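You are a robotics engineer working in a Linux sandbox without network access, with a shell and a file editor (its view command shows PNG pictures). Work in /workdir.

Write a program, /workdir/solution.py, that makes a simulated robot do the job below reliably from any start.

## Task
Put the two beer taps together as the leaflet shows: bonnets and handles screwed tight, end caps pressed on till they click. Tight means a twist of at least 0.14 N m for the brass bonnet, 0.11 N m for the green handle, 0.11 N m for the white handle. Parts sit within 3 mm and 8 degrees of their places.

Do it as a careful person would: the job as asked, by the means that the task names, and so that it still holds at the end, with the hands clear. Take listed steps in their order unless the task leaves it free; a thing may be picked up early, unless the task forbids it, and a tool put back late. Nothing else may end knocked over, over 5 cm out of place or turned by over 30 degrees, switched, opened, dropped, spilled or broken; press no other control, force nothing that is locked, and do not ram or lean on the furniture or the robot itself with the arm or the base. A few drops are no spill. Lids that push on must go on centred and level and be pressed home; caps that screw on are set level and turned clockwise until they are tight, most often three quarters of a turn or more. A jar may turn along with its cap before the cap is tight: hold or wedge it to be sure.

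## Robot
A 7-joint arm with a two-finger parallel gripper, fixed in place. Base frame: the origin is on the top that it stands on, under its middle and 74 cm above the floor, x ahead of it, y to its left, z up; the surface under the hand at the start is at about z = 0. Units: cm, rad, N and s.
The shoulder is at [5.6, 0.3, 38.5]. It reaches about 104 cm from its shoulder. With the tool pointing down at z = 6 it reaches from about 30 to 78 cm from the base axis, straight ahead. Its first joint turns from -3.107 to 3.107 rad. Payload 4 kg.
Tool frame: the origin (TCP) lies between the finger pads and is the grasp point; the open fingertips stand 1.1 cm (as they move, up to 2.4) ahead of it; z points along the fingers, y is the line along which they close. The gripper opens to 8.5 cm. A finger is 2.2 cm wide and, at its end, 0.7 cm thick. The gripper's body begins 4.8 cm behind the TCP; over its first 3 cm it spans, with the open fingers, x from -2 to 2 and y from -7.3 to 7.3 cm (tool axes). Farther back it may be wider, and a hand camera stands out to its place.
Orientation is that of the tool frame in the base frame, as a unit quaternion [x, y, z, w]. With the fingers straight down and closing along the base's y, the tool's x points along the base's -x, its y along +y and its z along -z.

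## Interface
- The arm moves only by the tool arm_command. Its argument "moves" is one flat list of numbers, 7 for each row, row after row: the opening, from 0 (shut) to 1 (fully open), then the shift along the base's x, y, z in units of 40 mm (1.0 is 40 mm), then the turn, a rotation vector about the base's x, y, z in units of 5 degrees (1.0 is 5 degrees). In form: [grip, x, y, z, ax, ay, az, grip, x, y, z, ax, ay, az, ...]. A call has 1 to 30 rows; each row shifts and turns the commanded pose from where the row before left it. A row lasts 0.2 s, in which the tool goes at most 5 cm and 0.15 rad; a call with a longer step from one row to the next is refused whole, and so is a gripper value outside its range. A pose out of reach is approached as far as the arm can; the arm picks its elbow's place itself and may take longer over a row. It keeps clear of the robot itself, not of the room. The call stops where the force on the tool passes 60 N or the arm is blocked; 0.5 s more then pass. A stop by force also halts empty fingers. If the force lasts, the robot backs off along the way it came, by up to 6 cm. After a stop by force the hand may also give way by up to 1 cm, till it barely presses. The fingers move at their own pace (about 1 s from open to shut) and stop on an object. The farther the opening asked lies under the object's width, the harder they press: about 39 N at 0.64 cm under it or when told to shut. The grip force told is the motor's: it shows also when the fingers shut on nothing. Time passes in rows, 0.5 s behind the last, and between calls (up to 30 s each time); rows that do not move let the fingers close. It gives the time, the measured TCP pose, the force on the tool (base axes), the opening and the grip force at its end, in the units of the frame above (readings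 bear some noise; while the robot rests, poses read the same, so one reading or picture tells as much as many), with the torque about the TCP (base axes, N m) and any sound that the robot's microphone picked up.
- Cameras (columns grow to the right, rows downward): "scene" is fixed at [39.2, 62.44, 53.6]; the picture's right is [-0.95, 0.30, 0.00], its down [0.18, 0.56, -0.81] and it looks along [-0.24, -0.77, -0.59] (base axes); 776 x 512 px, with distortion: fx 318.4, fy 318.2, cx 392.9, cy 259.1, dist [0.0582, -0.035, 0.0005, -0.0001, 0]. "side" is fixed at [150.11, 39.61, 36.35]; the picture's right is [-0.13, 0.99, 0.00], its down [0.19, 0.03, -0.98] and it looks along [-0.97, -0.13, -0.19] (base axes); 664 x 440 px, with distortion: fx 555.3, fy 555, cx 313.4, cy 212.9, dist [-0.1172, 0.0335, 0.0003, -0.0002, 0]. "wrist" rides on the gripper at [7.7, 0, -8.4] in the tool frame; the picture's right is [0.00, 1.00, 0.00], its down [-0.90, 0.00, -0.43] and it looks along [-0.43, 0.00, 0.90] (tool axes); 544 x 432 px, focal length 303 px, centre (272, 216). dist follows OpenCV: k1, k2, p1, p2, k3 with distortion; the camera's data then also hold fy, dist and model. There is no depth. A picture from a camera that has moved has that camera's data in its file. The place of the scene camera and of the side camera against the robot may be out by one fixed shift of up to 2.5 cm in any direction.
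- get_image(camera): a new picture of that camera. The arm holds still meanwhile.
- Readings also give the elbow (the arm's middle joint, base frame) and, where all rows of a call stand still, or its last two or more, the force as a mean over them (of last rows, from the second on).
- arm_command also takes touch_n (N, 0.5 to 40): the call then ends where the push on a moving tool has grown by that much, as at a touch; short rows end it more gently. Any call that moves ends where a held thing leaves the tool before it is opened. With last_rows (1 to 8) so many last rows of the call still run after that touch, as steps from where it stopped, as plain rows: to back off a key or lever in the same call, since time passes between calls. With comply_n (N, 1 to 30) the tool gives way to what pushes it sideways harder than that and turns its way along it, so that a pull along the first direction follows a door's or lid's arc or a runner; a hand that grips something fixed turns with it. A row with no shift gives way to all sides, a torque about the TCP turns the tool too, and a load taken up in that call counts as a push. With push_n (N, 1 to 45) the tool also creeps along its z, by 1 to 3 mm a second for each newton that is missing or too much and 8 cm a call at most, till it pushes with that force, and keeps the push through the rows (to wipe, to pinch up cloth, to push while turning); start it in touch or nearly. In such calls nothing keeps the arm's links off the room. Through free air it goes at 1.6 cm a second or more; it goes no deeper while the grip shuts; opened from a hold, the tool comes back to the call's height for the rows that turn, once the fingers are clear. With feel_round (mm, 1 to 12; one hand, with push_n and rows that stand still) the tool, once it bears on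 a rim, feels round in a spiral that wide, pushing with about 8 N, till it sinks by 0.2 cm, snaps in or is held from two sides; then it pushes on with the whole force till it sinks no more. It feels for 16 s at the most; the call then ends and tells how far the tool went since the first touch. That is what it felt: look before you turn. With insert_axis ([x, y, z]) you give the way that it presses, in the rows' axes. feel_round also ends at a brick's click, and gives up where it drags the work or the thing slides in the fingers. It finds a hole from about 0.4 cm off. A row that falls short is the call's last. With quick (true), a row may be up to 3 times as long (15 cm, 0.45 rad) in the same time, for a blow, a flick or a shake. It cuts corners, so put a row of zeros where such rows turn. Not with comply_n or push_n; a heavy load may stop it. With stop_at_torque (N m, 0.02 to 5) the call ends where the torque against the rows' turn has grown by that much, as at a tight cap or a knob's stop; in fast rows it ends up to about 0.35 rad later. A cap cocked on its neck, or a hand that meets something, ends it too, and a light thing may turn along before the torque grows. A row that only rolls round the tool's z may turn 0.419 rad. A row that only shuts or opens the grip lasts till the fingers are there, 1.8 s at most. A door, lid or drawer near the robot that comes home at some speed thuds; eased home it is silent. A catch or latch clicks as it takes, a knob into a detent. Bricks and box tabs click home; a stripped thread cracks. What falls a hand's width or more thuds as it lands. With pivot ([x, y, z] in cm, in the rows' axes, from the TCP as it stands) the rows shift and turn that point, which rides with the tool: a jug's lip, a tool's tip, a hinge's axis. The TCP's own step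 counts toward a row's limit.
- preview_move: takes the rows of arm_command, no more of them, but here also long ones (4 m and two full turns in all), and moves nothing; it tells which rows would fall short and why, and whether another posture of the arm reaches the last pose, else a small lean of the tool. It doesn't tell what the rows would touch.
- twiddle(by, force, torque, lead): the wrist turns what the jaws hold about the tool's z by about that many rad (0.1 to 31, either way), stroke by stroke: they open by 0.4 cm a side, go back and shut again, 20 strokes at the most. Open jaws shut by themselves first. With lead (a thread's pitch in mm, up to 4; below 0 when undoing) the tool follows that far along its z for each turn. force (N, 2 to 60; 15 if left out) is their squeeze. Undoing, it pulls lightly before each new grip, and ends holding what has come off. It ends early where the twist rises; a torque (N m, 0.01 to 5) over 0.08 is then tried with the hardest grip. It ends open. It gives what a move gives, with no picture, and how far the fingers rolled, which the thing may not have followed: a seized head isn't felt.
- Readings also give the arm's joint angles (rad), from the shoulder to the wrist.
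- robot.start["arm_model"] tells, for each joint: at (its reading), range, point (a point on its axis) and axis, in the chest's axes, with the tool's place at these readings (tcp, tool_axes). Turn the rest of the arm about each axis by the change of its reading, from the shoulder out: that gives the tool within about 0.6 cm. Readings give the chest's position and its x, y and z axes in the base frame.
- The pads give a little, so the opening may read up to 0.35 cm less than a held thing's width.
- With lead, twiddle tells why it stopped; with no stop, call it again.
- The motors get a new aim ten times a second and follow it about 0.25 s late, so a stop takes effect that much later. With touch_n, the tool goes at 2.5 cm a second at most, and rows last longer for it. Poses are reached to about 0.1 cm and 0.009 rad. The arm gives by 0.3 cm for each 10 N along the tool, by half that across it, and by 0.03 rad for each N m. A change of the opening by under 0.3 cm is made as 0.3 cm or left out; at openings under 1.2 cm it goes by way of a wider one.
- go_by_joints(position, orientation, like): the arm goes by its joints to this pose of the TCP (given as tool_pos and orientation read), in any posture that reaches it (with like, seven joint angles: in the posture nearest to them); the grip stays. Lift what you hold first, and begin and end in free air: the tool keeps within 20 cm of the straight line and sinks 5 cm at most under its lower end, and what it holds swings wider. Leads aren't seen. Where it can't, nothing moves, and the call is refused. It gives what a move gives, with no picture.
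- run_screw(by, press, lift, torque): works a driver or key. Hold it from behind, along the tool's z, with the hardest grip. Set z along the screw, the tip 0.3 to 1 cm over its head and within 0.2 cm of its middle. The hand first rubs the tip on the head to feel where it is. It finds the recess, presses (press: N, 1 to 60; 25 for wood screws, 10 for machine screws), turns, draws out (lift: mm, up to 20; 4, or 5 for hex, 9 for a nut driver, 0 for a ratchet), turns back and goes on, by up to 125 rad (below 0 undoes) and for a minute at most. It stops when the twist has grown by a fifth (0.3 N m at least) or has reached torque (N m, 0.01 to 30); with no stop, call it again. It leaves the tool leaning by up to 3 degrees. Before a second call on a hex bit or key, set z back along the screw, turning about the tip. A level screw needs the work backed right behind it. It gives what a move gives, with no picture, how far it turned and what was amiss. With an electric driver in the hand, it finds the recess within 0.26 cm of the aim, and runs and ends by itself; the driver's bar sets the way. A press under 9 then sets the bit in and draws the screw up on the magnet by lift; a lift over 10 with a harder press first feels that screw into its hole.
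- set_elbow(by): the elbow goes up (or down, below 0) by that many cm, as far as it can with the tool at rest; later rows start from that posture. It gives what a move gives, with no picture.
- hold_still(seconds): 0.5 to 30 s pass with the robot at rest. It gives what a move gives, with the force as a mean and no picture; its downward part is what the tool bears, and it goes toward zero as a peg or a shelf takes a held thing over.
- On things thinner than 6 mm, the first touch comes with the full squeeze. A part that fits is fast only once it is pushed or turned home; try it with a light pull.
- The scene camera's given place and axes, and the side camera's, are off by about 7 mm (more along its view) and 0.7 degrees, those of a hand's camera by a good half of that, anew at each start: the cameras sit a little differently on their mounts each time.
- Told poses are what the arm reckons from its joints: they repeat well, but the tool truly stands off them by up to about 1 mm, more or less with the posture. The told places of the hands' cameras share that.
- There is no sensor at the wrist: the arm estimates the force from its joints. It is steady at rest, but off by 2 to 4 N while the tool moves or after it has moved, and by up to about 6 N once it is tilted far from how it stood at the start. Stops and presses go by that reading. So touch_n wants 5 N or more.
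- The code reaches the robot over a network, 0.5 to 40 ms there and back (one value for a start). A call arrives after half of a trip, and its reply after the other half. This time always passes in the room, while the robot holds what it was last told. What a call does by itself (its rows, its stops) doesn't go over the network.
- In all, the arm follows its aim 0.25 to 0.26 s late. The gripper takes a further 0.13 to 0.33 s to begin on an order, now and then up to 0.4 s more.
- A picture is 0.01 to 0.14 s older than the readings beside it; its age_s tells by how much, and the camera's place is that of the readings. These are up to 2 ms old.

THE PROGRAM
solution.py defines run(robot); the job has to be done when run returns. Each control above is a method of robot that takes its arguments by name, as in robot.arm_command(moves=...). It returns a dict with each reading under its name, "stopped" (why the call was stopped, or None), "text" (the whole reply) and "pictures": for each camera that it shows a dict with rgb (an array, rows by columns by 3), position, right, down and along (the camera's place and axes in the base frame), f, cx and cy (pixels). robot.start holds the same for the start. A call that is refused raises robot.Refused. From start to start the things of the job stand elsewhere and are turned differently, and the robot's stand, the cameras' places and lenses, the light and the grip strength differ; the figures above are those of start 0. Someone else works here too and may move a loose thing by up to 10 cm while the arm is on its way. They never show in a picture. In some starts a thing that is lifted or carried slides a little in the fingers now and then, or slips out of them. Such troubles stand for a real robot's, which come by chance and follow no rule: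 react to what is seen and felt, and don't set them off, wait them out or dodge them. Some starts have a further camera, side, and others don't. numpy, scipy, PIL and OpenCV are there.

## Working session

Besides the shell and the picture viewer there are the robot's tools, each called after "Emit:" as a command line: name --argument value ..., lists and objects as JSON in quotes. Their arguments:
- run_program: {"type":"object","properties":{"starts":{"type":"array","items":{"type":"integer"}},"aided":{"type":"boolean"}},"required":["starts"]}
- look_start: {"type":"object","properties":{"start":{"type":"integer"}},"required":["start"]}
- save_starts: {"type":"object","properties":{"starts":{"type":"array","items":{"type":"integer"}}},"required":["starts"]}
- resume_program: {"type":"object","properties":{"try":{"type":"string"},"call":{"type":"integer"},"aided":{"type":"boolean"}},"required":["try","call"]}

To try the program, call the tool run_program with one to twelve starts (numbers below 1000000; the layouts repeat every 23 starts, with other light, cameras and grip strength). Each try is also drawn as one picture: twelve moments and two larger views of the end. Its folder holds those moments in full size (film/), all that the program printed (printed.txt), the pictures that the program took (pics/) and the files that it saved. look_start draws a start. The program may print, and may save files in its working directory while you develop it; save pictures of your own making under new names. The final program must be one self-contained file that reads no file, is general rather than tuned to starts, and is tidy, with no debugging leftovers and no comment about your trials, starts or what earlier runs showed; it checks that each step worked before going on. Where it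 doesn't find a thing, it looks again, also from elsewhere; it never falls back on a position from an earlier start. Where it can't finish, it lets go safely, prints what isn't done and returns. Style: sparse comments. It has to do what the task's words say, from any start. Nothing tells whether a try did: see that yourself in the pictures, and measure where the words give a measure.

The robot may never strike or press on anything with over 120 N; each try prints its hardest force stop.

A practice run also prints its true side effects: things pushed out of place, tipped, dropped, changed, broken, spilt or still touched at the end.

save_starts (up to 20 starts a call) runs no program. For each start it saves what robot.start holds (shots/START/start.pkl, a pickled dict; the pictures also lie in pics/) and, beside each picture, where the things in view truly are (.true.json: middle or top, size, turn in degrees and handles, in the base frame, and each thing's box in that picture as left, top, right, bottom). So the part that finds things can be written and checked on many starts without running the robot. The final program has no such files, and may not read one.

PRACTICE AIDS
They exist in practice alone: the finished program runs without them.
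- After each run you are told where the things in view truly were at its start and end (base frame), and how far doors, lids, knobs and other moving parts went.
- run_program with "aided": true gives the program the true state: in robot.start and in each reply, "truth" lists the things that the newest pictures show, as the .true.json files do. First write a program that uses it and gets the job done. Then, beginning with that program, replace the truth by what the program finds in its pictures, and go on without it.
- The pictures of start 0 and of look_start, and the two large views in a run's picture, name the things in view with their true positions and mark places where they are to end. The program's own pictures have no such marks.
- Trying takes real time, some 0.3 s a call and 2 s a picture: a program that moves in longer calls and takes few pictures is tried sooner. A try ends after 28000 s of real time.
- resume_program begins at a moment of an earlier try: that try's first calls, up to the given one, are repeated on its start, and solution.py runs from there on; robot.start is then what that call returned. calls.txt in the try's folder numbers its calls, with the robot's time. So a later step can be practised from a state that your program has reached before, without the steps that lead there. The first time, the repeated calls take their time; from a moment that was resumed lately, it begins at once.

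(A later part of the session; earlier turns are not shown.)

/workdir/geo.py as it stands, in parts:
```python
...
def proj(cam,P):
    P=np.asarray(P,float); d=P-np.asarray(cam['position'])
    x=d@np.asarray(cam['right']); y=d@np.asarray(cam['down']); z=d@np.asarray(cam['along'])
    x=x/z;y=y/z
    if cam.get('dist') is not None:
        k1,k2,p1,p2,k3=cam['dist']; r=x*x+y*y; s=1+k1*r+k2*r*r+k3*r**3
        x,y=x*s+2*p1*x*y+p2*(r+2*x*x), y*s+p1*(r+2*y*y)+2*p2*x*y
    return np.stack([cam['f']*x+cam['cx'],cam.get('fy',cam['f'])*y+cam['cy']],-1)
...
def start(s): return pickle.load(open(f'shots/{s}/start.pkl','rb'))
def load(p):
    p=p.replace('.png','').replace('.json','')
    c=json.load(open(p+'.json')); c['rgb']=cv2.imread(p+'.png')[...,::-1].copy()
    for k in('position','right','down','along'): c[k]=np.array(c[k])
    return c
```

View /workdir/v/a.png

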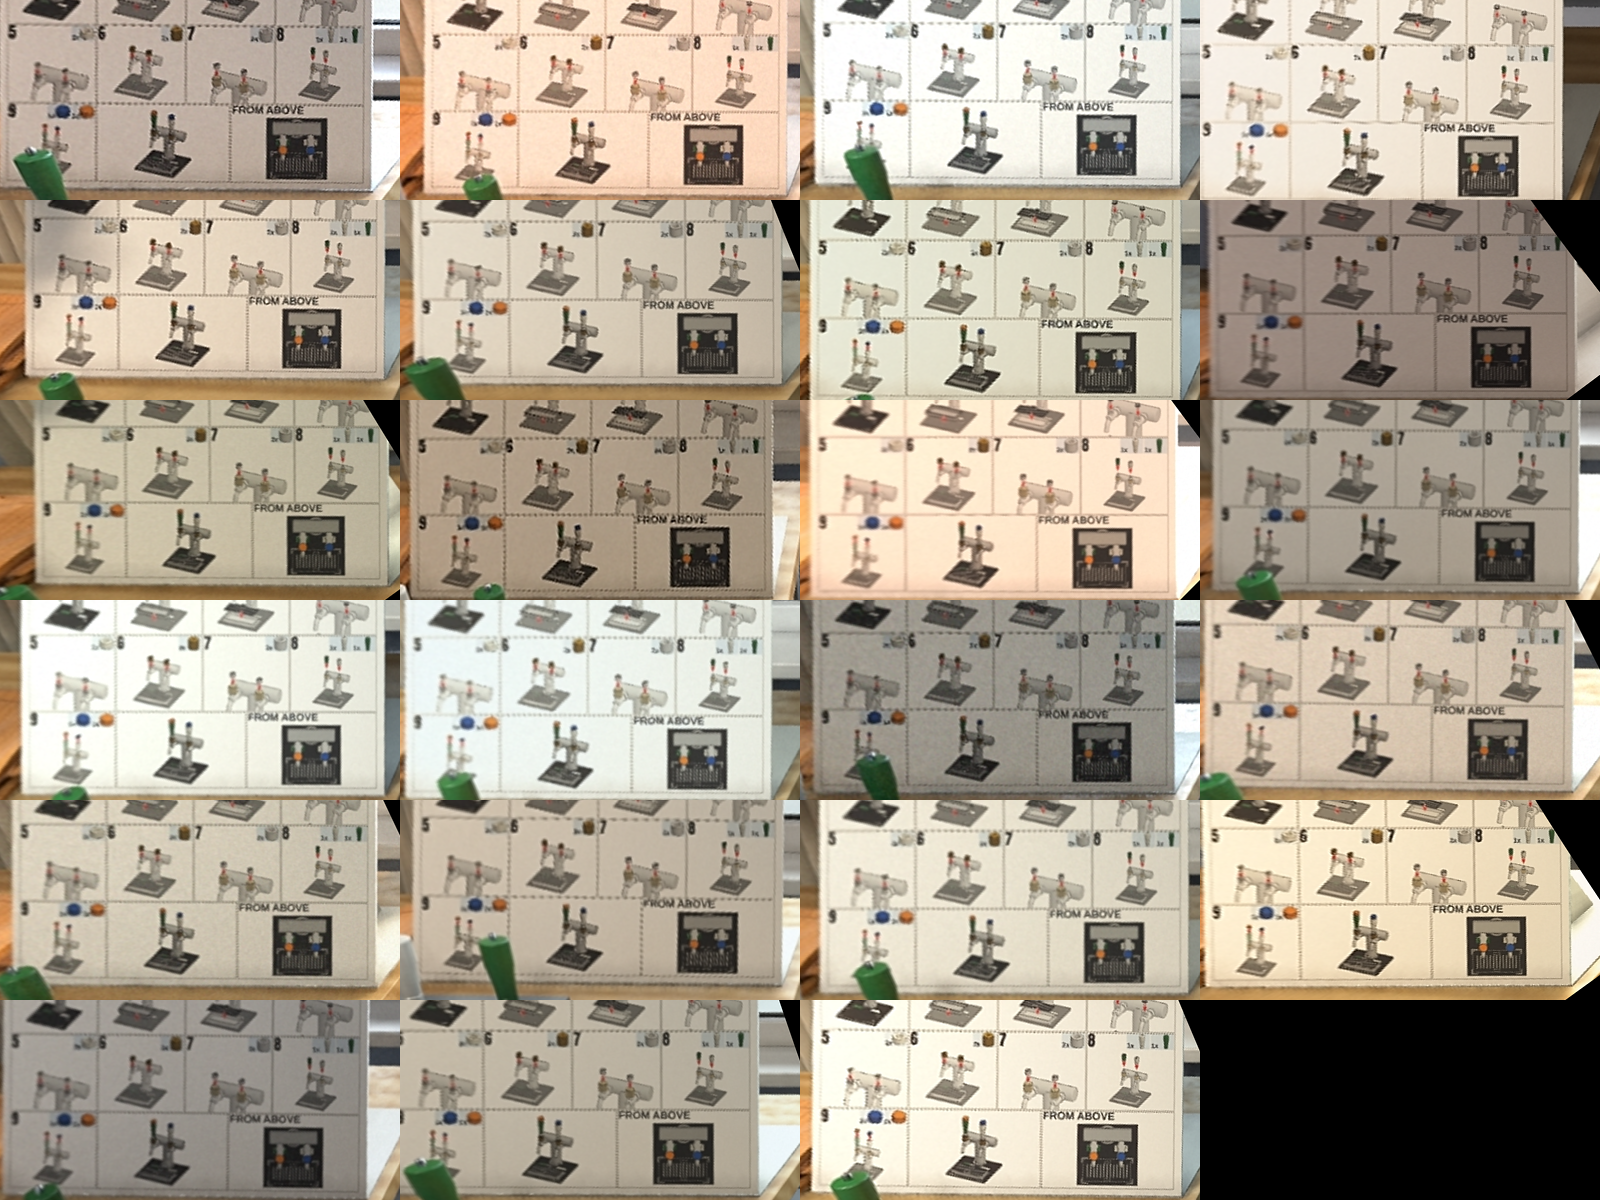

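```bash
cd /workdir; cat > lib0.py <<'E'
import numpy as np, cv2, time, pickle
from scipy.spatial.transform import Rotation as Rot
np.set_printoptions(precision=2,suppress=True,linewidth=200)
DOWN=np.array([[-1.,0,0],[0,1,0],[0,0,-1]])
def rz(a): return Rot.from_euler('z',a,degrees=True).as_matrix()
def ry(a): return Rot.from_euler('y',a,degrees=True).as_matrix()
def rx(a): return Rot.from_euler('x',a,degrees=True).as_matrix()
def ori(yaw,lean=0): return rz(yaw)@ry(-lean)@DOWN
class Arm:
    def __init__(s,robot):
        s.r=robot; s.take(robot.start); s.g=min(1,s.gap/8.5)
    def take(s,o):
        s.o=o; s.p=np.array(o['tool_pos'],float); s.R=Rot.from_quat(o['orientation']).as_matrix()
        s.gap=o['finger_gap']; s.F=np.array(o['contact_force']); s.q=np.array(o['joint angles']); return o
    def rows(s,p,R,g,step=4.5,ang=.14):
        d=np.asarray(p,float)-s.p; w=Rot.from_matrix(R@s.R.T).as_rotvec()
        n=max(1,int(np.ceil(max(np.linalg.norm(d)/step,np.linalg.norm(w)/ang))))
        return [[g,*(d/n/4),*(np.degrees(w)/n/5)]]*n
    def move(s,p,R=None,g=None,step=4.5,ang=.14,**k):
        R=s.R if R is None else R
        if g is not None: s.g=g
        rows=s.rows(p,R,s.g,step,ang)
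        for i in range(0,len(rows),30):
            o=s.take(s.r.arm_command(moves=[float(x) for r in rows[i:i+30] for x in r],**k))
            if o['stopped']: break
        print('move',np.array(p,float),'err',s.p-p,'%.2f'%np.degrees(Rot.from_matrix(R@s.R.T).magnitude()),'F',s.F,'gap',s.gap,'q',s.q,o['stopped'] or '')
        return o
    def grip(s,cm):
        s.g=cm/8.5; o=s.take(s.r.arm_command(moves=[s.g,0,0,0,0,0,0])); print('grip',cm,s.gap,o['grasp_force'],s.F); return o
    def pic(s,c='wrist'):
        o=s.take(s.r.get_image(camera=c)); return o['pictures'][c]
    def look(s,target,dist,yaw,lean):
        R=ori(yaw,lean); cam=np.array(target)-dist*(R@np.array([-.43,0,.903]))
        p=cam-R@np.array([7.7,0,-8.4]); return p,R
E
cat > m.py <<'E'
def run(robot):
    a=Arm(robot)
    print(robot.start.keys()); print(robot.start.get('truth'))
    t=time.time()
    o=a.move(a.p+[0,0,2]); print(o.keys(),o['text'],time.time()-t, list(o.get('pictures',{})))
    for tgt,d,yaw,lean in [((49,12,5),42,42,-10),((67,28,1),36,45,-5),((67,28,1),26,45,5),((52,58,13),30,100,10),((46,52,13),24,90,10),((57,63,13),26,80,15)]:
        p,R=a.look(tgt,d,yaw,lean)
        a.move([*a.p[:2],max(a.p[2],34)]);a.move([*p[:2],max(p[2],34)],R);a.move(p,R); a.pic()
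    a.move([*a.p[:2],36]); a.move([50,15,38],ori(45))
    for tgt,d,yaw,lean in [((31,-8,1),36,30,-25),((31,-8,1),30,-60,-10),((54,7,15),26,132,0),((54,7,15),26,42,0)]:
        p,R=a.look(tgt,d,yaw,lean)
        a.move([*a.p[:2],max(a.p[2],34)]);a.move([*p[:2],max(p[2],34)],R);a.move(p,R); a.pic()
    print(time.time()-t)
E
cat lib0.py m.py > solution.py; python3 -c "
from lib0 import *
for tgt,d,yaw,lean in [((49,12,5),42,42,-10),((67,28,1),36,45,-5),((67,28,1),26,45,5),((52,58,13),30,100,10),((46,52,13),24,90,10),((57,63,13),26,80,15),((31,-8,1),36,30,-25),((31,-8,1),30,-60,-10),((54,7,15),26,132,0),((54,7,15),26,42,0)]:
    p,R=Arm.look(None,tgt,d,yaw,lean); print(p,R[:,2], p-31*R[:,2])
"
```

```text
[45.23  8.6  35.88] [-0.13 -0.12 -0.98] [49.23 12.21 66.41]
[63.01 24.01 25.69] [-0.06 -0.06 -1.  ] [64.92 25.92 56.58]
[63.62 24.62 15.72] [ 0.06  0.06 -1.  ] [61.71 22.71 46.6 ]
[53.45 49.76 30.5 ] [-0.03  0.17 -0.98] [54.39 44.46 61.03]
[46.   47.12 25.62] [ 0.    0.17 -0.98] [46.   41.73 56.14]
[55.74 55.85 26.66] [ 0.04  0.25 -0.97] [54.35 47.94 56.61]
[33.72 -6.43 26.14] [-0.37 -0.21 -0.91] [45.06  0.12 54.23]
[30.06 -6.38 20.31] [-0.09  0.15 -0.98] [ 32.75 -11.04  50.84]
[56.33  4.41 30.08] [ 0.  0. -1.] [56.33  4.41 61.08]
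[51.41  4.67 30.08] [ 0.  0. -1.] [51.41  4.67 61.08]
```

Emit:
run_program --starts '[0]' --aided true

```text
start 0: the program crashed; ended at 4 s after 5 calls; force stops 0; side effects: none; picture: runs/003_start0/film.png
truly, at the start (base frame, cm): tap tower middle [49.4, 12.8, 11.2], turned 42.0 degrees; drip pan middle [35.0, -12.7, 2.1], turned 30.0 degrees; drip grid middle [28.7, -1.9, 3.1], turned 30.0 degrees; rubber seal middle [67.5, 18.1, 1.4], turned 45.0 degrees; friction ring middle [74.6, 25.1, 1.4], turned 45.0 degrees; steel collar middle [63.6, 21.9, 1.7], turned 45.0 degrees; rubber seal middle [71.1, 21.6, 1.4], turned 45.0 degrees; friction ring middle [78.1, 28.7, 1.4], turned 45.0 degrees; steel collar middle [67.2, 25.5, 1.7], turned 45.0 degrees; brass bonnet middle [60.8, 28.3, 2.4], turned 45.0 degrees; green handle middle [62.9, 40.3, 5.1], turned 45.0 degrees; orange end cap middle [70.7, 29.0, 1.9], turned 45.0 degrees; brass bonnet middle [67.9, 35.4, 2.4], turned 45.0 degrees; white handle middle [55.8, 33.3, 5.1], turned 45.0 degrees; blue end cap middle [74.2, 32.6, 1.9], turned 45.0 degrees; drip tray board middle [31.7, -7.1, 1.1], turned 30.0 degrees
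truly, at the end (base frame, cm): tap tower middle [49.4, 12.8, 11.2], turned 42.0 degrees; drip pan middle [35.0, -12.7, 2.1], turned 30.0 degrees; drip grid middle [28.7, -1.9, 3.1], turned 30.0 degrees; rubber seal middle [67.5, 18.1, 1.4], turned 45.0 degrees; friction ring middle [74.6, 25.1, 1.4], turned 45.0 degrees; steel collar middle [63.6, 21.9, 1.7], turned 45.0 degrees; rubber seal middle [71.1, 21.6, 1.4], turned 45.0 degrees; friction ring middle [78.1, 28.7, 1.4], turned 45.0 degrees; steel collar middle [67.2, 25.5, 1.7], turned 45.0 degrees; brass bonnet middle [60.8, 28.3, 2.4], turned 45.0 degrees; green handle middle [62.9, 40.3, 5.1], turned 45.0 degrees; orange end cap middle [70.7, 29.0, 1.9], turned 45.0 degrees; brass bonnet middle [67.9, 35.4, 2.4], turned 45.0 degrees; white handle middle [55.8, 33.3, 5.1], turned 45.0 degrees; blue end cap middle [74.2, 32.6, 1.9], turned 45.0 degrees; drip tray board middle [31.7, -7.1, 1.1], turned 30.0 degrees
 2.9]}, {'name': 'brass bonnet', 'centre': [67.9, 35.4, 2.4], 'size': [3.0, 2.9, 2.8], 'yaw': 45.0, 'tilt': 0, 'foot_top_z': [1.0, 3.8]}, {'name': 'white handle', 'centre': [55.8, 33.3, 5.1], 'size': [2.9, 2.9, 8.2], 'yaw': 45.0, 'tilt': 0, 'foot_top_z': [1.0, 9.2]}, {'name': 'blue end cap', 'centre': [74.2, 32.6, 1.9], 'size': [3.0, 3.0, 1.8], 'yaw': 45.0, 'tilt': 0, 'foot_top_z': [1.0, 2.9]}, {'name': 'drip tray board', 'centre': [31.7, -7.1, 1.1], 'size': [21.0, 25.0, 2.2], 'yaw': 30.0, 'tilt': 0, 'foot_top_z': [0.0, 2.2]}]
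move [41.75 -3.47 41.34] err [ 0.01 -0.02  0.  ] 0.00 F [-0.8 -0.2 -2.1] gap 8.52 q [-2.27 -0.67 -1.37  1.67 -0.65  1.62 -2.23] 
dict_keys(['stopped', 'text', 'clock', 'tool_pos', 'orientation', 'contact_force', 'moment', 'finger_gap', 'grasp_force', 'joint angles', 'elbow', "joints allow a turn about the tool's z of", 'chest position', 'chest axes', 'truth', 'pictures']) clock: 1.2
tool_pos: [41.76, -3.49, 41.34]
orientation: [0.0, 1.0, 0.0, 0.0]
contact_force: [-0.8, -0.2, -2.1]
moment: [0.0, -0.16, -0.2]
finger_gap: 8.52
grasp_force: 0.1
joint angles: [-2.265, -0.667, -1.367, 1.669, -0.651, 1.62, -2.227]
elbow: [22.19, 21.08, 71.2]
joints allow a turn about the tool's z of: [1.222, -5.934]
chest position: [-0.0, -0.02, 38.47]
chest axes: [[1.0, 0.0, 0.0], [0.0, 1.0, 0.0], [0.0, 0.0, 1.0]] 0.860992431640625 []
move [41.76 -3.49 41.34] err [0. 0. 0.] 0.00 F [-0.9 -0.2 -2. ] gap 8.52 q [-2.26 -0.67 -1.37  1.67 -0.65  1.62 -2.23] 
move [45.23  8.6  35.88] err [ 0.01  0.11 -0.03] 0.42 F [-1.4 -2.5  1.2] gap 8.52 q [-2.13 -0.78 -1.66  1.53 -0.61  1.6  -1.93] 
move [45.23  8.6  35.88] err [-0.04 -0.04  0.06] 0.27 F [-0.8 -2.3  0.7] gap 8.52 q [-2.14 -0.78 -1.66  1.53 -0.62  1.6  -1.94] 
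Traceback (most recent call last):
  File "solution.py", line 42, in run
    a.move([*a.p[:2],max(a.p[2],34)]);a.move([*p[:2],max(p[2],34)],R);a.move(p,R); a.pic()
                                                                                   ~~~~~^^
  File "solution.py", line 31, in pic
    o=s.take(s.r.get_image(camera=c)); return o['pictures'][c]
  File "solution.py", line 13, in take
    s.o=o; s.p=np.array(o['tool_pos'],float); s.R=Rot.from_quat(o['orientation']).as_matrix()
                        ~^^^^^^^^^^^^
KeyError: 'tool_pos'
```

```bash
cd /workdir; sed -i "s/o=s.take(s.r.get_image(camera=c)); return/o=s.r.get_image(camera=c); s.oi=o; return/" lib0.py; sed -i "/robot.start.keys/d; s/; print(o.keys().*$/; a.pic(); print(a.oi.keys(),a.oi['text'][:300],{k:v for k,v in a.oi['pictures']['wrist'].items() if k!='rgb'})/" m.py; cat lib0.py m.py > solution.py; ls runs/*; cat runs/*/calls.txt | cut -c1-300
```

```text
calls.txt
film
film.png
pics
printed.txt
solution.py
1 1.2 s arm_command
2 2.0 s arm_command
3 3.7 s arm_command
4 4.4 s arm_command
5 4.4 s get_image
```

Emit:
run_program --starts '[0]'

```text
start 0: the program ran to its end; ended at 48 s after 44 calls; force stops 0; side effects: none; picture: runs/004_start0/film.png
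truly, at the start (base frame, cm): tap tower middle [49.4, 12.8, 11.2], turned 42.0 degrees; drip pan middle [35.0, -12.7, 2.1], turned 30.0 degrees; drip grid middle [28.7, -1.9, 3.1], turned 30.0 degrees; rubber seal middle [67.5, 18.1, 1.4], turned 45.0 degrees; friction ring middle [74.6, 25.1, 1.4], turned 45.0 degrees; steel collar middle [63.6, 21.9, 1.7], turned 45.0 degrees; rubber seal middle [71.1, 21.6, 1.4], turned 45.0 degrees; friction ring middle [78.1, 28.7, 1.4], turned 45.0 degrees; steel collar middle [67.2, 25.5, 1.7], turned 45.0 degrees; brass bonnet middle [60.8, 28.3, 2.4], turned 45.0 degrees; green handle middle [62.9, 40.3, 5.1], turned 45.0 degrees; orange end cap middle [70.7, 29.0, 1.9], turned 45.0 degrees; brass bonnet middle [67.9, 35.4, 2.4], turned 45.0 degrees; white handle middle [55.8, 33.3, 5.1], turned 45.0 degrees; blue end cap middle [74.2, 32.6, 1.9], turned 45.0 degrees; drip tray board middle [31.7, -7.1, 1.1], turned 30.0 degrees
truly, at the end (base frame, cm): tap tower middle [49.4, 12.8, 11.2], turned 42.0 degrees; drip pan middle [35.0, -12.7, 2.1], turned 30.0 degrees; drip grid middle [28.7, -1.9, 3.1], turned 30.0 degrees; rubber seal middle [67.5, 18.1, 1.4], turned 45.0 degrees; friction ring middle [74.6, 25.1, 1.4], turned 45.0 degrees; steel collar middle [63.6, 21.9, 1.7], turned 45.0 degrees; rubber seal middle [71.1, 21.6, 1.4], turned 45.0 degrees; friction ring middle [78.1, 28.7, 1.4], turned 45.0 degrees; steel collar middle [67.2, 25.5, 1.7], turned 45.0 degrees; brass bonnet middle [60.8, 28.3, 2.4], turned 45.0 degrees; green handle middle [62.9, 40.3, 5.1], turned 45.0 degrees; orange end cap middle [70.7, 29.0, 1.9], turned 45.0 degrees; brass bonnet middle [67.9, 35.4, 2.4], turned 45.0 degrees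; white handle middle [55.8, 33.3, 5.1], turned 45.0 degrees; blue end cap middle [74.2, 32.6, 1.9], turned 45.0 degrees; drip tray board middle [31.7, -7.1, 1.1], turned 30.0 degrees
.52 q [-2.21 -1.06 -2.07  0.56 -1.07  1.72 -1.87] 
move [46.   47.12 34.  ] err [0.06 0.05 0.12] 0.47 F [ 0.8  1.  -0.2] gap 8.52 q [-1.92 -0.91 -1.98  1.05 -0.98  1.55 -1.86] 
move [46.   47.12 25.62] err [-0.1   0.03  0.05] 0.28 F [-0.9  0.6  0.2] gap 8.52 q [-1.9  -0.99 -2.02  1.21 -1.04  1.39 -1.77] 
move [45.9  47.15 34.  ] err [ 0.01 -0.07 -0.14] 0.00 F [-0.3 -0.5  1.4] gap 8.52 q [-1.92 -0.91 -1.97  1.06 -0.99  1.55 -1.87] 
move [55.74 55.85 34.  ] err [ 0.01  0.02 -0.07] 0.23 F [-1.1  0.1 -1.2] gap 8.52 q [-2.27 -1.14 -2.06  0.29 -1.17  1.67 -2.39] 
move [55.74 55.85 26.66] err [-0.03  0.01  0.13] 0.19 F [ 0.   0.4 -0.5] gap 8.52 q [-2.17 -1.17 -2.09  0.57 -1.14  1.5  -2.23] 
move [55.71 55.86 36.  ] err [-0.01 -0.01  0.07] 0.28 F [ 0.3  0.7 -0.9] gap 8.52 q [-2.35 -1.15 -2.11  0.09 -1.17  1.74 -2.5 ] 
move [50. 15. 38.] err [-0.09 -0.13 -0.06] 0.54 F [0.5 1.8 0.1] gap 8.52 q [-2.13 -0.74 -1.72  1.43 -0.74  1.58 -2.  ] 
move [49.91 14.87 37.94] err [ 0.07  0.08 -0.01] 0.36 F [-0.3  1.2  0.3] gap 8.52 q [-2.13 -0.74 -1.72  1.42 -0.74  1.58 -2.  ] 
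move [33.72 -6.43 34.  ] err [0.   0.02 0.03] 0.59 F [0.1 0.9 1. ] gap 8.52 q [-2.29 -0.78 -1.58  1.8  -0.37  1.49 -1.8 ] 
move [33.72 -6.43 26.14] err [ 0.02  0.   -0.07] 0.65 F [-0.8 -1.4  0.5] gap 8.52 q [-2.34 -0.89 -1.7   1.93 -0.49  1.31 -1.78] 
move [33.74 -6.43 34.  ] err [ 0.03 -0.02  0.05] 0.34 F [-0.4  0.  -0.3] gap 8.52 q [-2.28 -0.78 -1.58  1.8  -0.36  1.48 -1.81] 
move [30.06 -6.38 34.  ] err [ 0.01  0.13 -0.03] 0.09 F [1.5 0.1 1. ] gap 8.52 q [-2.5  -0.89 -1.13  2.04 -0.69  1.73 -2.62] 
move [30.06 -6.38 20.31] err [-0.02 -0.11  0.02] 0.19 F [1.3 0.2 1.4] gap 8.52 q [-2.64 -1.08 -1.42  2.28 -0.98  1.5  -2.45] 
move [30.04 -6.49 34.  ] err [0.02 0.09 0.03] 0.23 F [ 0.1 -1.2 -2.2] gap 8.52 q [-2.5  -0.89 -1.13  2.04 -0.69  1.73 -2.62] 
move [56.33  4.41 34.  ] err [-21.29  -8.76   0.  ] 135.63 F [-1.3 -1.3 -0.2] gap 8.52 q [-2.6  -1.16 -0.97  1.97 -0.86  2.05 -3.06] 
move [56.33  4.41 30.08] err [-21.32  -8.88   3.81] 135.15 F [-1.3 -0.2  0.4] gap 8.52 q [-2.61 -1.16 -0.97  1.97 -0.86  2.05 -3.06] 
move [35.01 -4.47 34.  ] err [ 0.01  0.   -0.03] 0.16 F [-0.6 -0.8 -0.1] gap 8.52 q [-2.6  -1.16 -0.97  1.97 -0.86  2.05 -3.06] 
move [51.41  4.67 34.  ] err [-0.07  0.06  0.04] 0.53 F [-0.6  0.1  1.1] gap 8.52 q [-2.32 -0.88 -1.57  1.53 -0.88  1.61 -1.69] 
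move [51.41  4.67 30.08] err [-0.03 -0.02 -0.07] 0.26 F [0.  0.  0.5] gap 8.52 q [-2.32 -0.93 -1.6   1.61 -0.94  1.52 -1.65] 
38.53450059890747
```

```bash
cd /workdir; cat > mont.py <<'E'
import sys,cv2,numpy as np
# mont.py out cols scale files...
def mont(ims,cols,sc=1,labels=None):
    ims=[cv2.resize(i,None,fx=sc,fy=sc,interpolation=cv2.INTER_CUBIC if sc>1 else cv2.INTER_AREA) for i in ims]
    h=max(i.shape[0] for i in ims);w=max(i.shape[1] for i in ims)
    rows=-(-len(ims)//cols);o=np.zeros((rows*h,cols*w,3),np.uint8)
    for k,i in enumerate(ims):
        if i.ndim==2: i=np.dstack([i]*3)
        i=np.ascontiguousarray(i)
        if labels: cv2.putText(i,str(labels[k]),(3,14),0,.5,(0,255,255),1)
        o[k//cols*h:k//cols*h+i.shape[0],k%cols*w:k%cols*w+i.shape[1]]=i
    return o
if __name__=='__main__':
    f=sys.argv[4:]
    cv2.imwrite(sys.argv[1],mont([cv2.imread(x) for x in f],int(sys.argv[2]),float(sys.argv[3]),[x.split('/')[-1][:-4] for x in f]))
E
ls runs/004_start0/pics runs/004_start0/film; head -c 1200 runs/004_start0/printed.txt; python3 mont.py v/a.png 3 1 runs/004_start0/pics/*wrist.png
```

```text
runs/004_start0/film:
00_0s.png
01_5s.png
02_11s.png
03_11s.png
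04_16s.png
05_21s.png
06_27s.png
07_33s.png
08_39s.png
09_39s.png
10_47s.png
11_48s.png

runs/004_start0/pics:
000_scene.json
000_scene.png
000_side.json
000_side.png
000_wrist.json
000_wrist.png
002_wrist.json
002_wrist.png
006_wrist.json
006_wrist.png
011_wrist.json
011_wrist.png
016_wrist.json
016_wrist.png
021_wrist.json
021_wrist.png
026_wrist.json
026_wrist.png
030_wrist.json
030_wrist.png
038_wrist.json
038_wrist.png
043_wrist.json
043_wrist.png
047_wrist.json
047_wrist.png
052_wrist.json
052_wrist.png
move [41.75 -3.47 41.34] err [-0.02 -0.02  0.01] 0.00 F [-0.6 -0.7 -2.2] gap 8.52 q [-2.26 -0.67 -1.36  1.67 -0.65  1.62 -2.23] 
dict_keys(['stopped', 'text', 'taken', 'pictures']) taken {'position': array([34.07, -3.54, 49.84]), 'right': array([-0.,  1.,  0.]), 'down': array([0.9 , 0.  , 0.43]), 'along': array([ 0.43,  0.  , -0.9 ]), 'f': 302.6, 'cx': 272.0, 'cy': 216.0, 'age_s': 0.129}
move [41.73 -3.49 41.35] err [0. 0. 0.] 0.00 F [-0.7 -0.8 -2.1] gap 8.52 q [-2.26 -0.67 -1.36  1.67 -0.65  1.62 -2.23] 
move [45.23  8.6  35.88] err [ 0.    0.07 -0.06] 0.19 F [-1.2 -3.3  1.3] gap 8.52 q [-2.14 -0.79 -1.66  1.53 -0.62  1.6  -1.94] 
move [45.23  8.6  35.88] err [-0.05 -0.05  0.09] 0.18 F [-0.6 -2.5  1. ] gap 8.52 q [-2.13 -0.78 -1.65  1.53 -0.62  1.6  -1.94] 
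move [45.18  8.55 35.97] err [-0.01  0.   -0.01] 0.00 F [-0.7 -2.4  1. ] gap 8.52 q [-2.13 -0.78 -1.65  1.53 -0.62  1.6  -1.94] 
move [63.01 24.01 34.  ] err [0.07 0.05 0.05] 0.26 F [-0.1 -0.7 -0.5] gap 8.52 q [-2.47 -1.06 -1.89  0.64 -0.96  1.86 -2.39] 
move [63.01 24.01 25.69] err [-0.04  0.04 -0.05] 0.17 F [-0.3 -0.4  0.3] gap 8.52 q [-2.4  -1.14 -1.91  0.85 -0.96  1.68 -2.31] 
move [62.97 24.05 34.  ] err [ 0.05 -0.08  0.02
```

View /workdir/v/a.png

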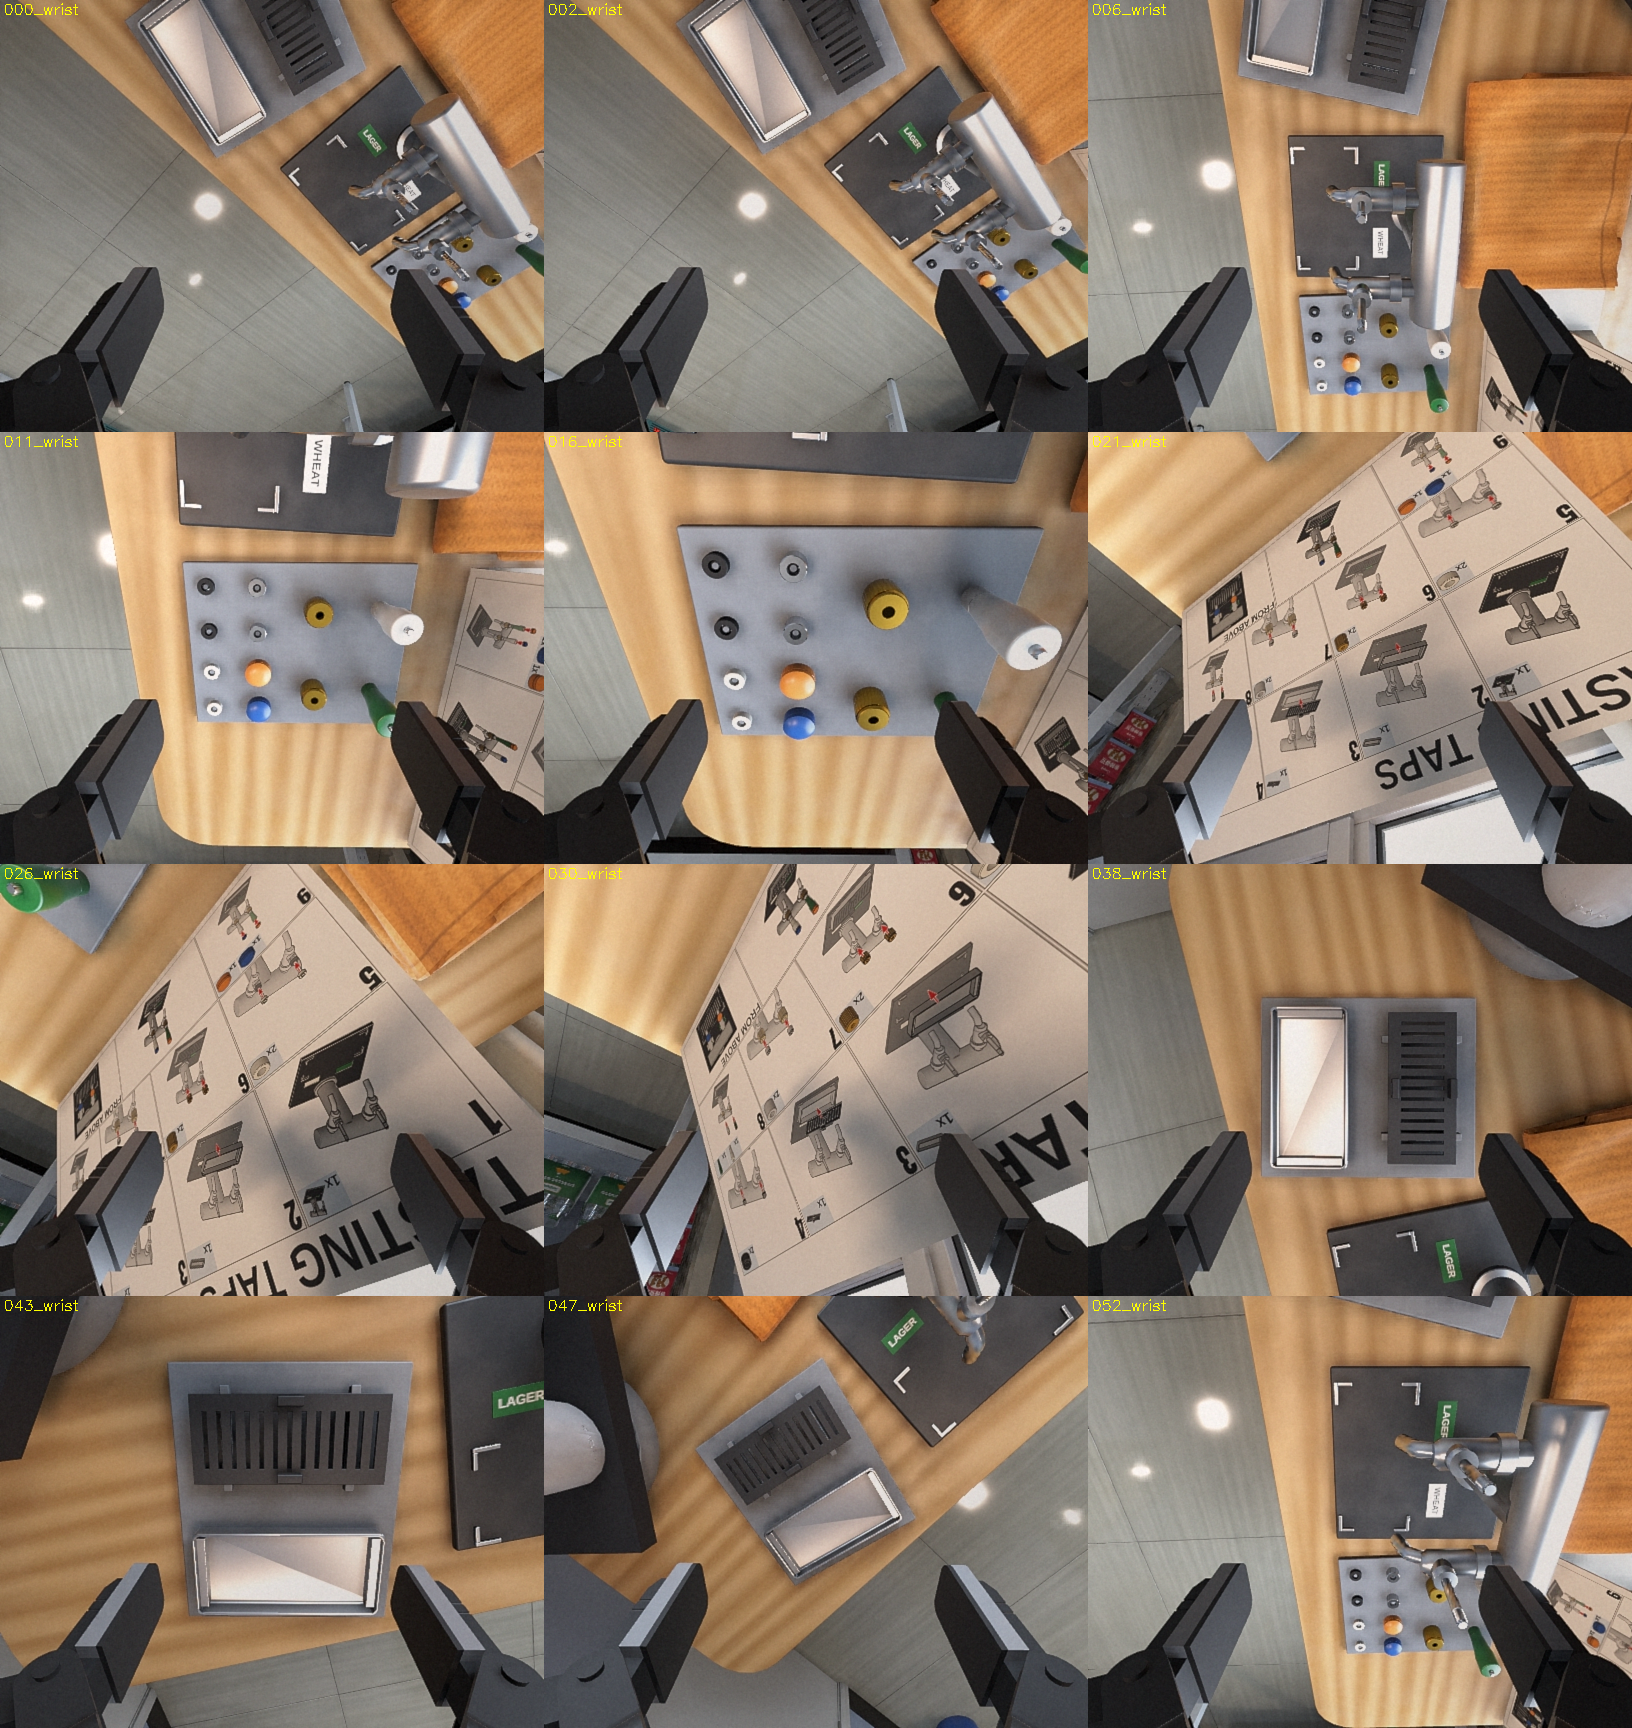

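View /workdir/runs/004_start0/film.png

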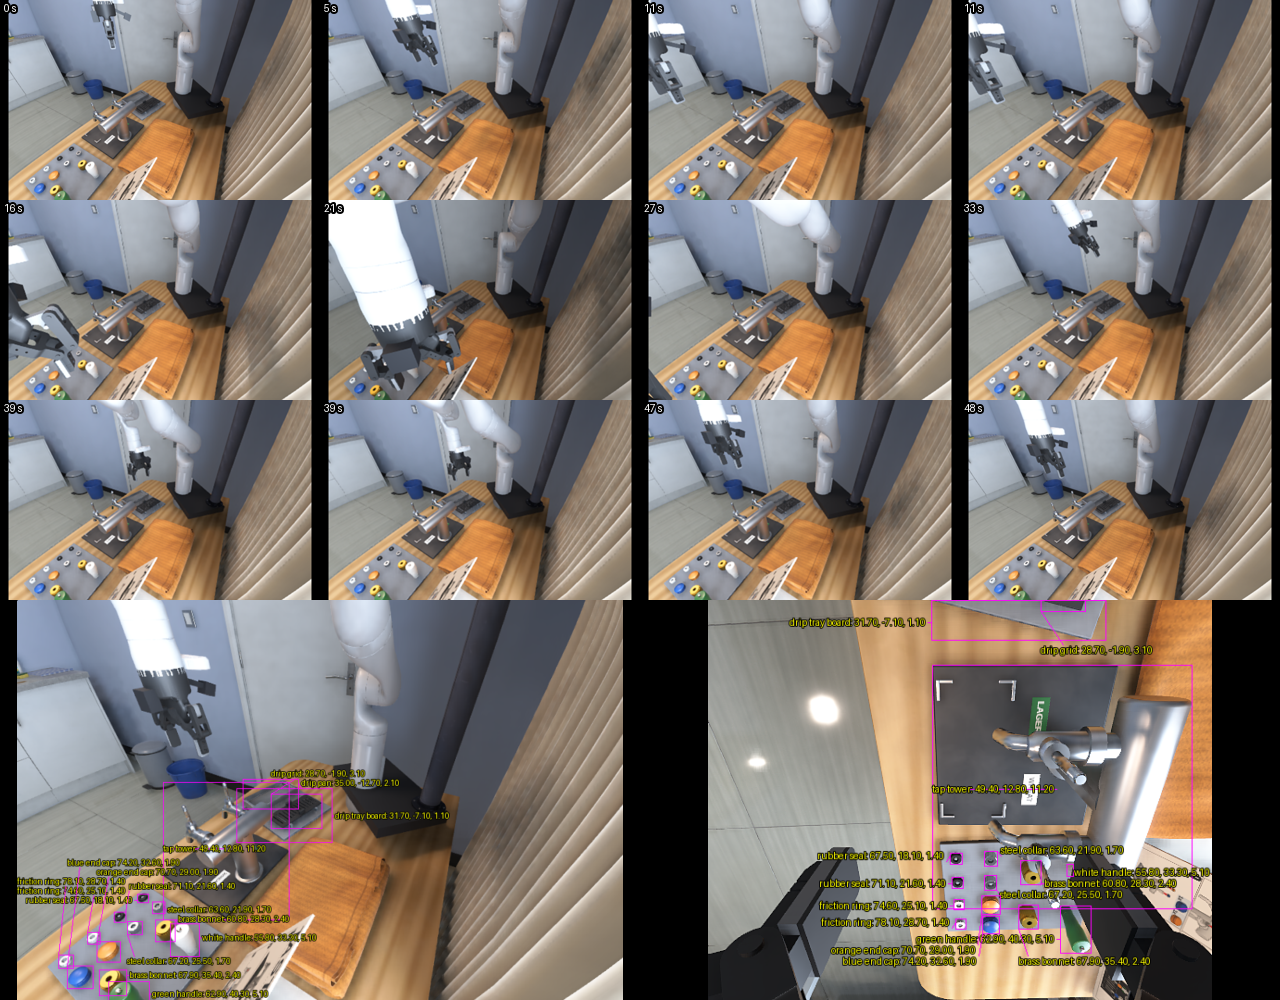

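```bash
cd /workdir; python3 -c "
from geo import *
A=np.array([42.6,37.63,0]);B=np.array([72.92,68.5,0]);v=np.array([-11.15,10.95,27.2])
T=[]
for n in ('021','030'):
    c=load(f'runs/004_start0/pics/{n}_wrist')
    a,b=np.meshgrid(np.linspace(-.05,1.05,1100),np.linspace(1.05,-.05,800))
    uv=proj(c,A+a[...,None]*(B-A)+b[...,None]*v).astype(np.float32)
    T.append(cv2.remap(c['rgb'],uv[...,0],uv[...,1],cv2.INTER_CUBIC)[...,::-1])
cv2.imwrite('v/a.png',np.vstack(T))
c=load('runs/004_start0/pics/016_wrist');cv2.imwrite('v/b.png',cv2.resize(c['rgb'][80:330,120:544,::-1],None,fx=3.5,fy=3.5,interpolation=cv2.INTER_CUBIC))
"
```

```text
(no output)
```

View /workdir/v/a.png

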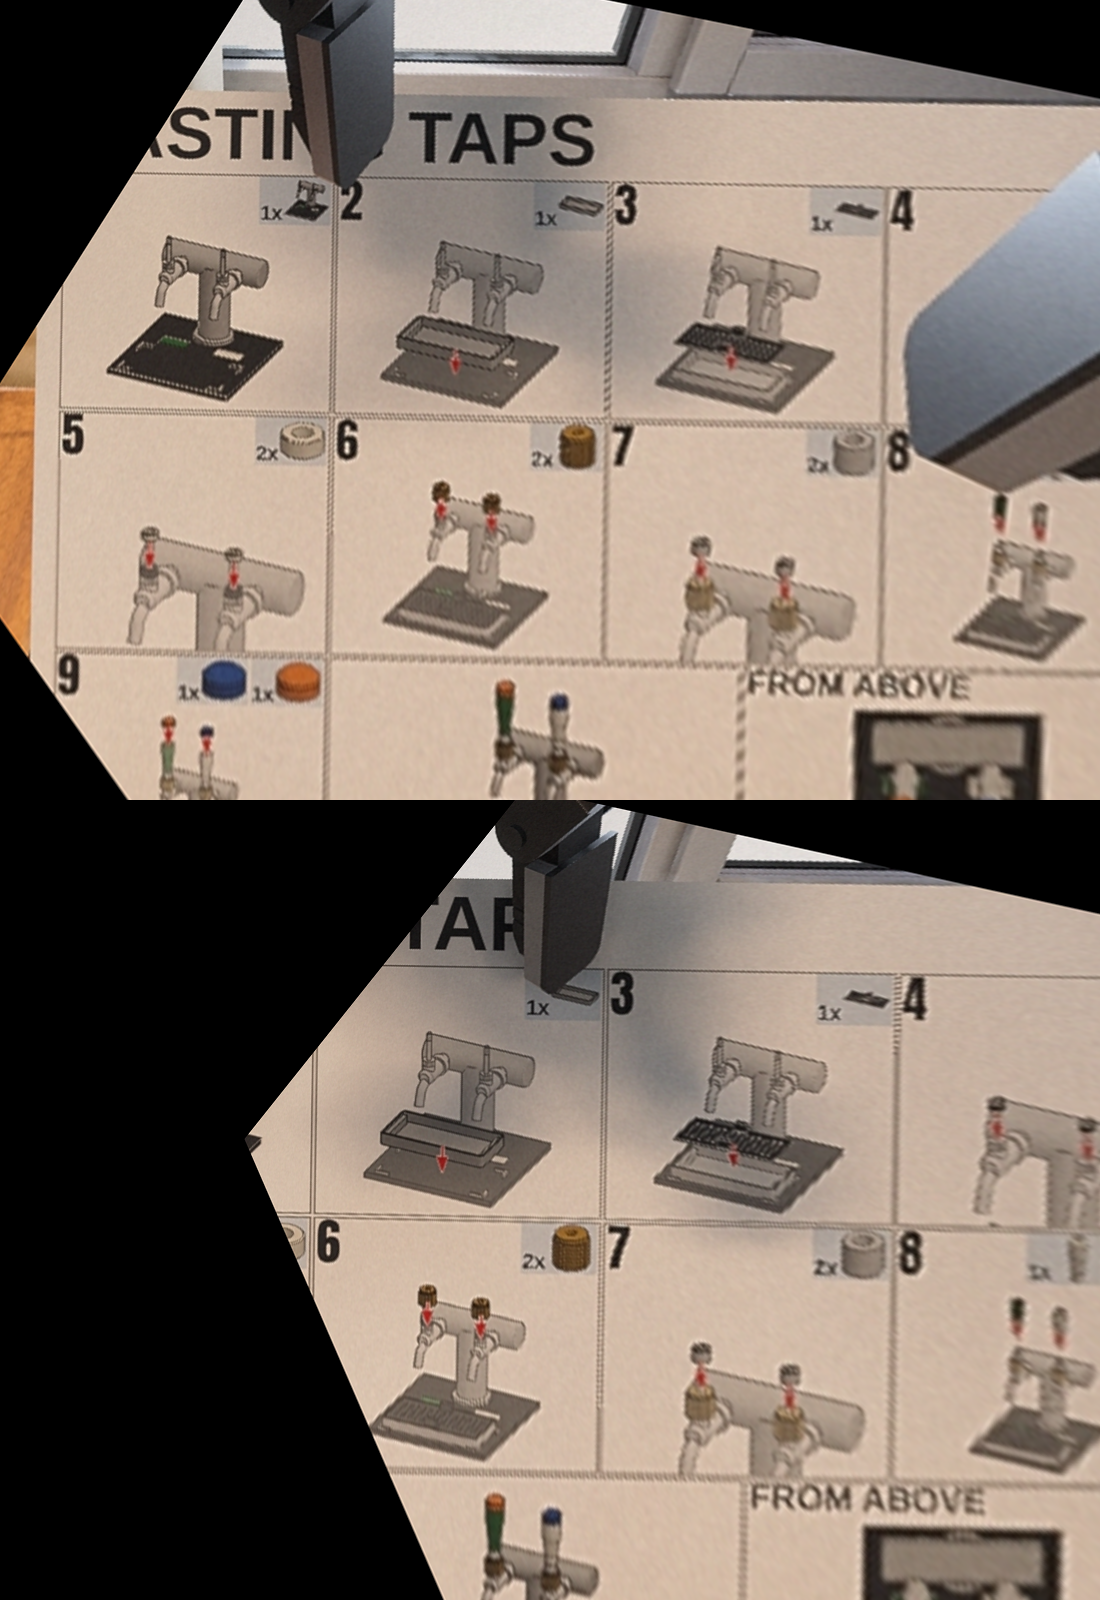

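View /workdir/v/b.png

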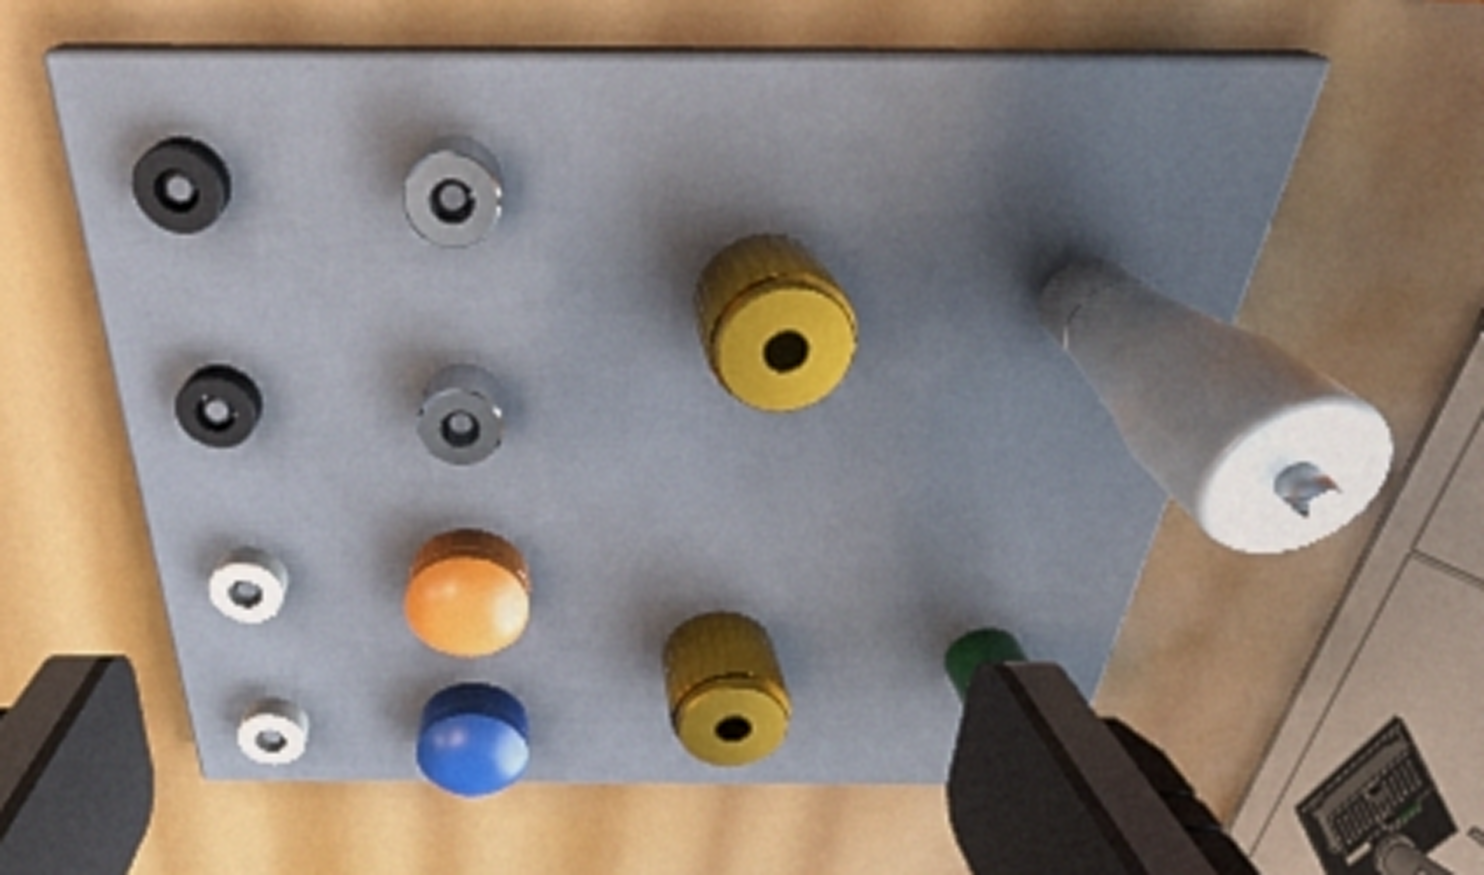

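```bash
cd /workdir; cat > m.py <<'E'
def run(robot):
    a=Arm(robot)
    T=lambda x,y,z: np.array([49.4,12.8,0])+rz(42)@np.array([x,y,z])
    B=lambda x,y,z: np.array([31.7,-7.1,0])+rz(30)@np.array([x,y,z])
    def go(tgt,d,yaw,lean,safe=32):
        p,R=a.look(tgt,d,yaw,lean)
        a.move([*a.p[:2],max(a.p[2],safe)]);a.move([*p[:2],max(p[2],safe)],R);a.move(p,R);a.move(p,R); a.pic()
    go(T(-5.5,-3,20),16,42,0)
    go(T(-5.5,-3,19),18,42,45)
    go(T(-5.5,-3,19),18,90,45)
    go(T(-5.5,-3,19),18,132,40)
    go(T(0,-3,16),24,132,35)
    go(T(5.5,-3,20),16,132,0)
    go(T(-5.5,-3,20),16,132,0)
    go(T(-7,-7,1),22,100,25)
    a.move([*a.p[:2],32])
    go(B(0,-6,2),24,120,20)
    go(B(0,5,3),22,120,35,24)
    go(B(-6,-6,2),18,120,-10,24)
    go(B(0,-6,2),22,60,-15,24)
    go(B(0,6,3),20,30,-15,24)
    a.move([*a.p[:2],32]); a.move([60,15,32],ori(45))
    go([69,20,1.5],18,45,25)
    go([67,27,2],20,100,25)
    go([59,37,6],22,100,25)
    a.move([*a.p[:2],32]); a.move([45,40,40],ori(-15)); a.pic('scene'); a.pic('side')
E
cat lib0.py m.py > solution.py; python3 -c "
import cv2,numpy as np
from mont import mont
L=[]
for s,c,(x,y,w,h) in [(3,'scene',(300,0,200,200)),(4,'scene',(370,150,230,230)),(5,'scene',(380,60,230,230)),(9,'scene',(0,0,200,200)),(4,'side',(270,0,150,150)),(0,'scene',(180,0,150,150))]:
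    im=cv2.imread(f'shots/{s}/pics/000_{c}.png')[y:y+h,x:x+w]; L.append(cv2.resize(im,(500,500),interpolation=cv2.INTER_CUBIC))
cv2.imwrite('v/a.png',mont(L,3))"
```

```text
(no output)
```

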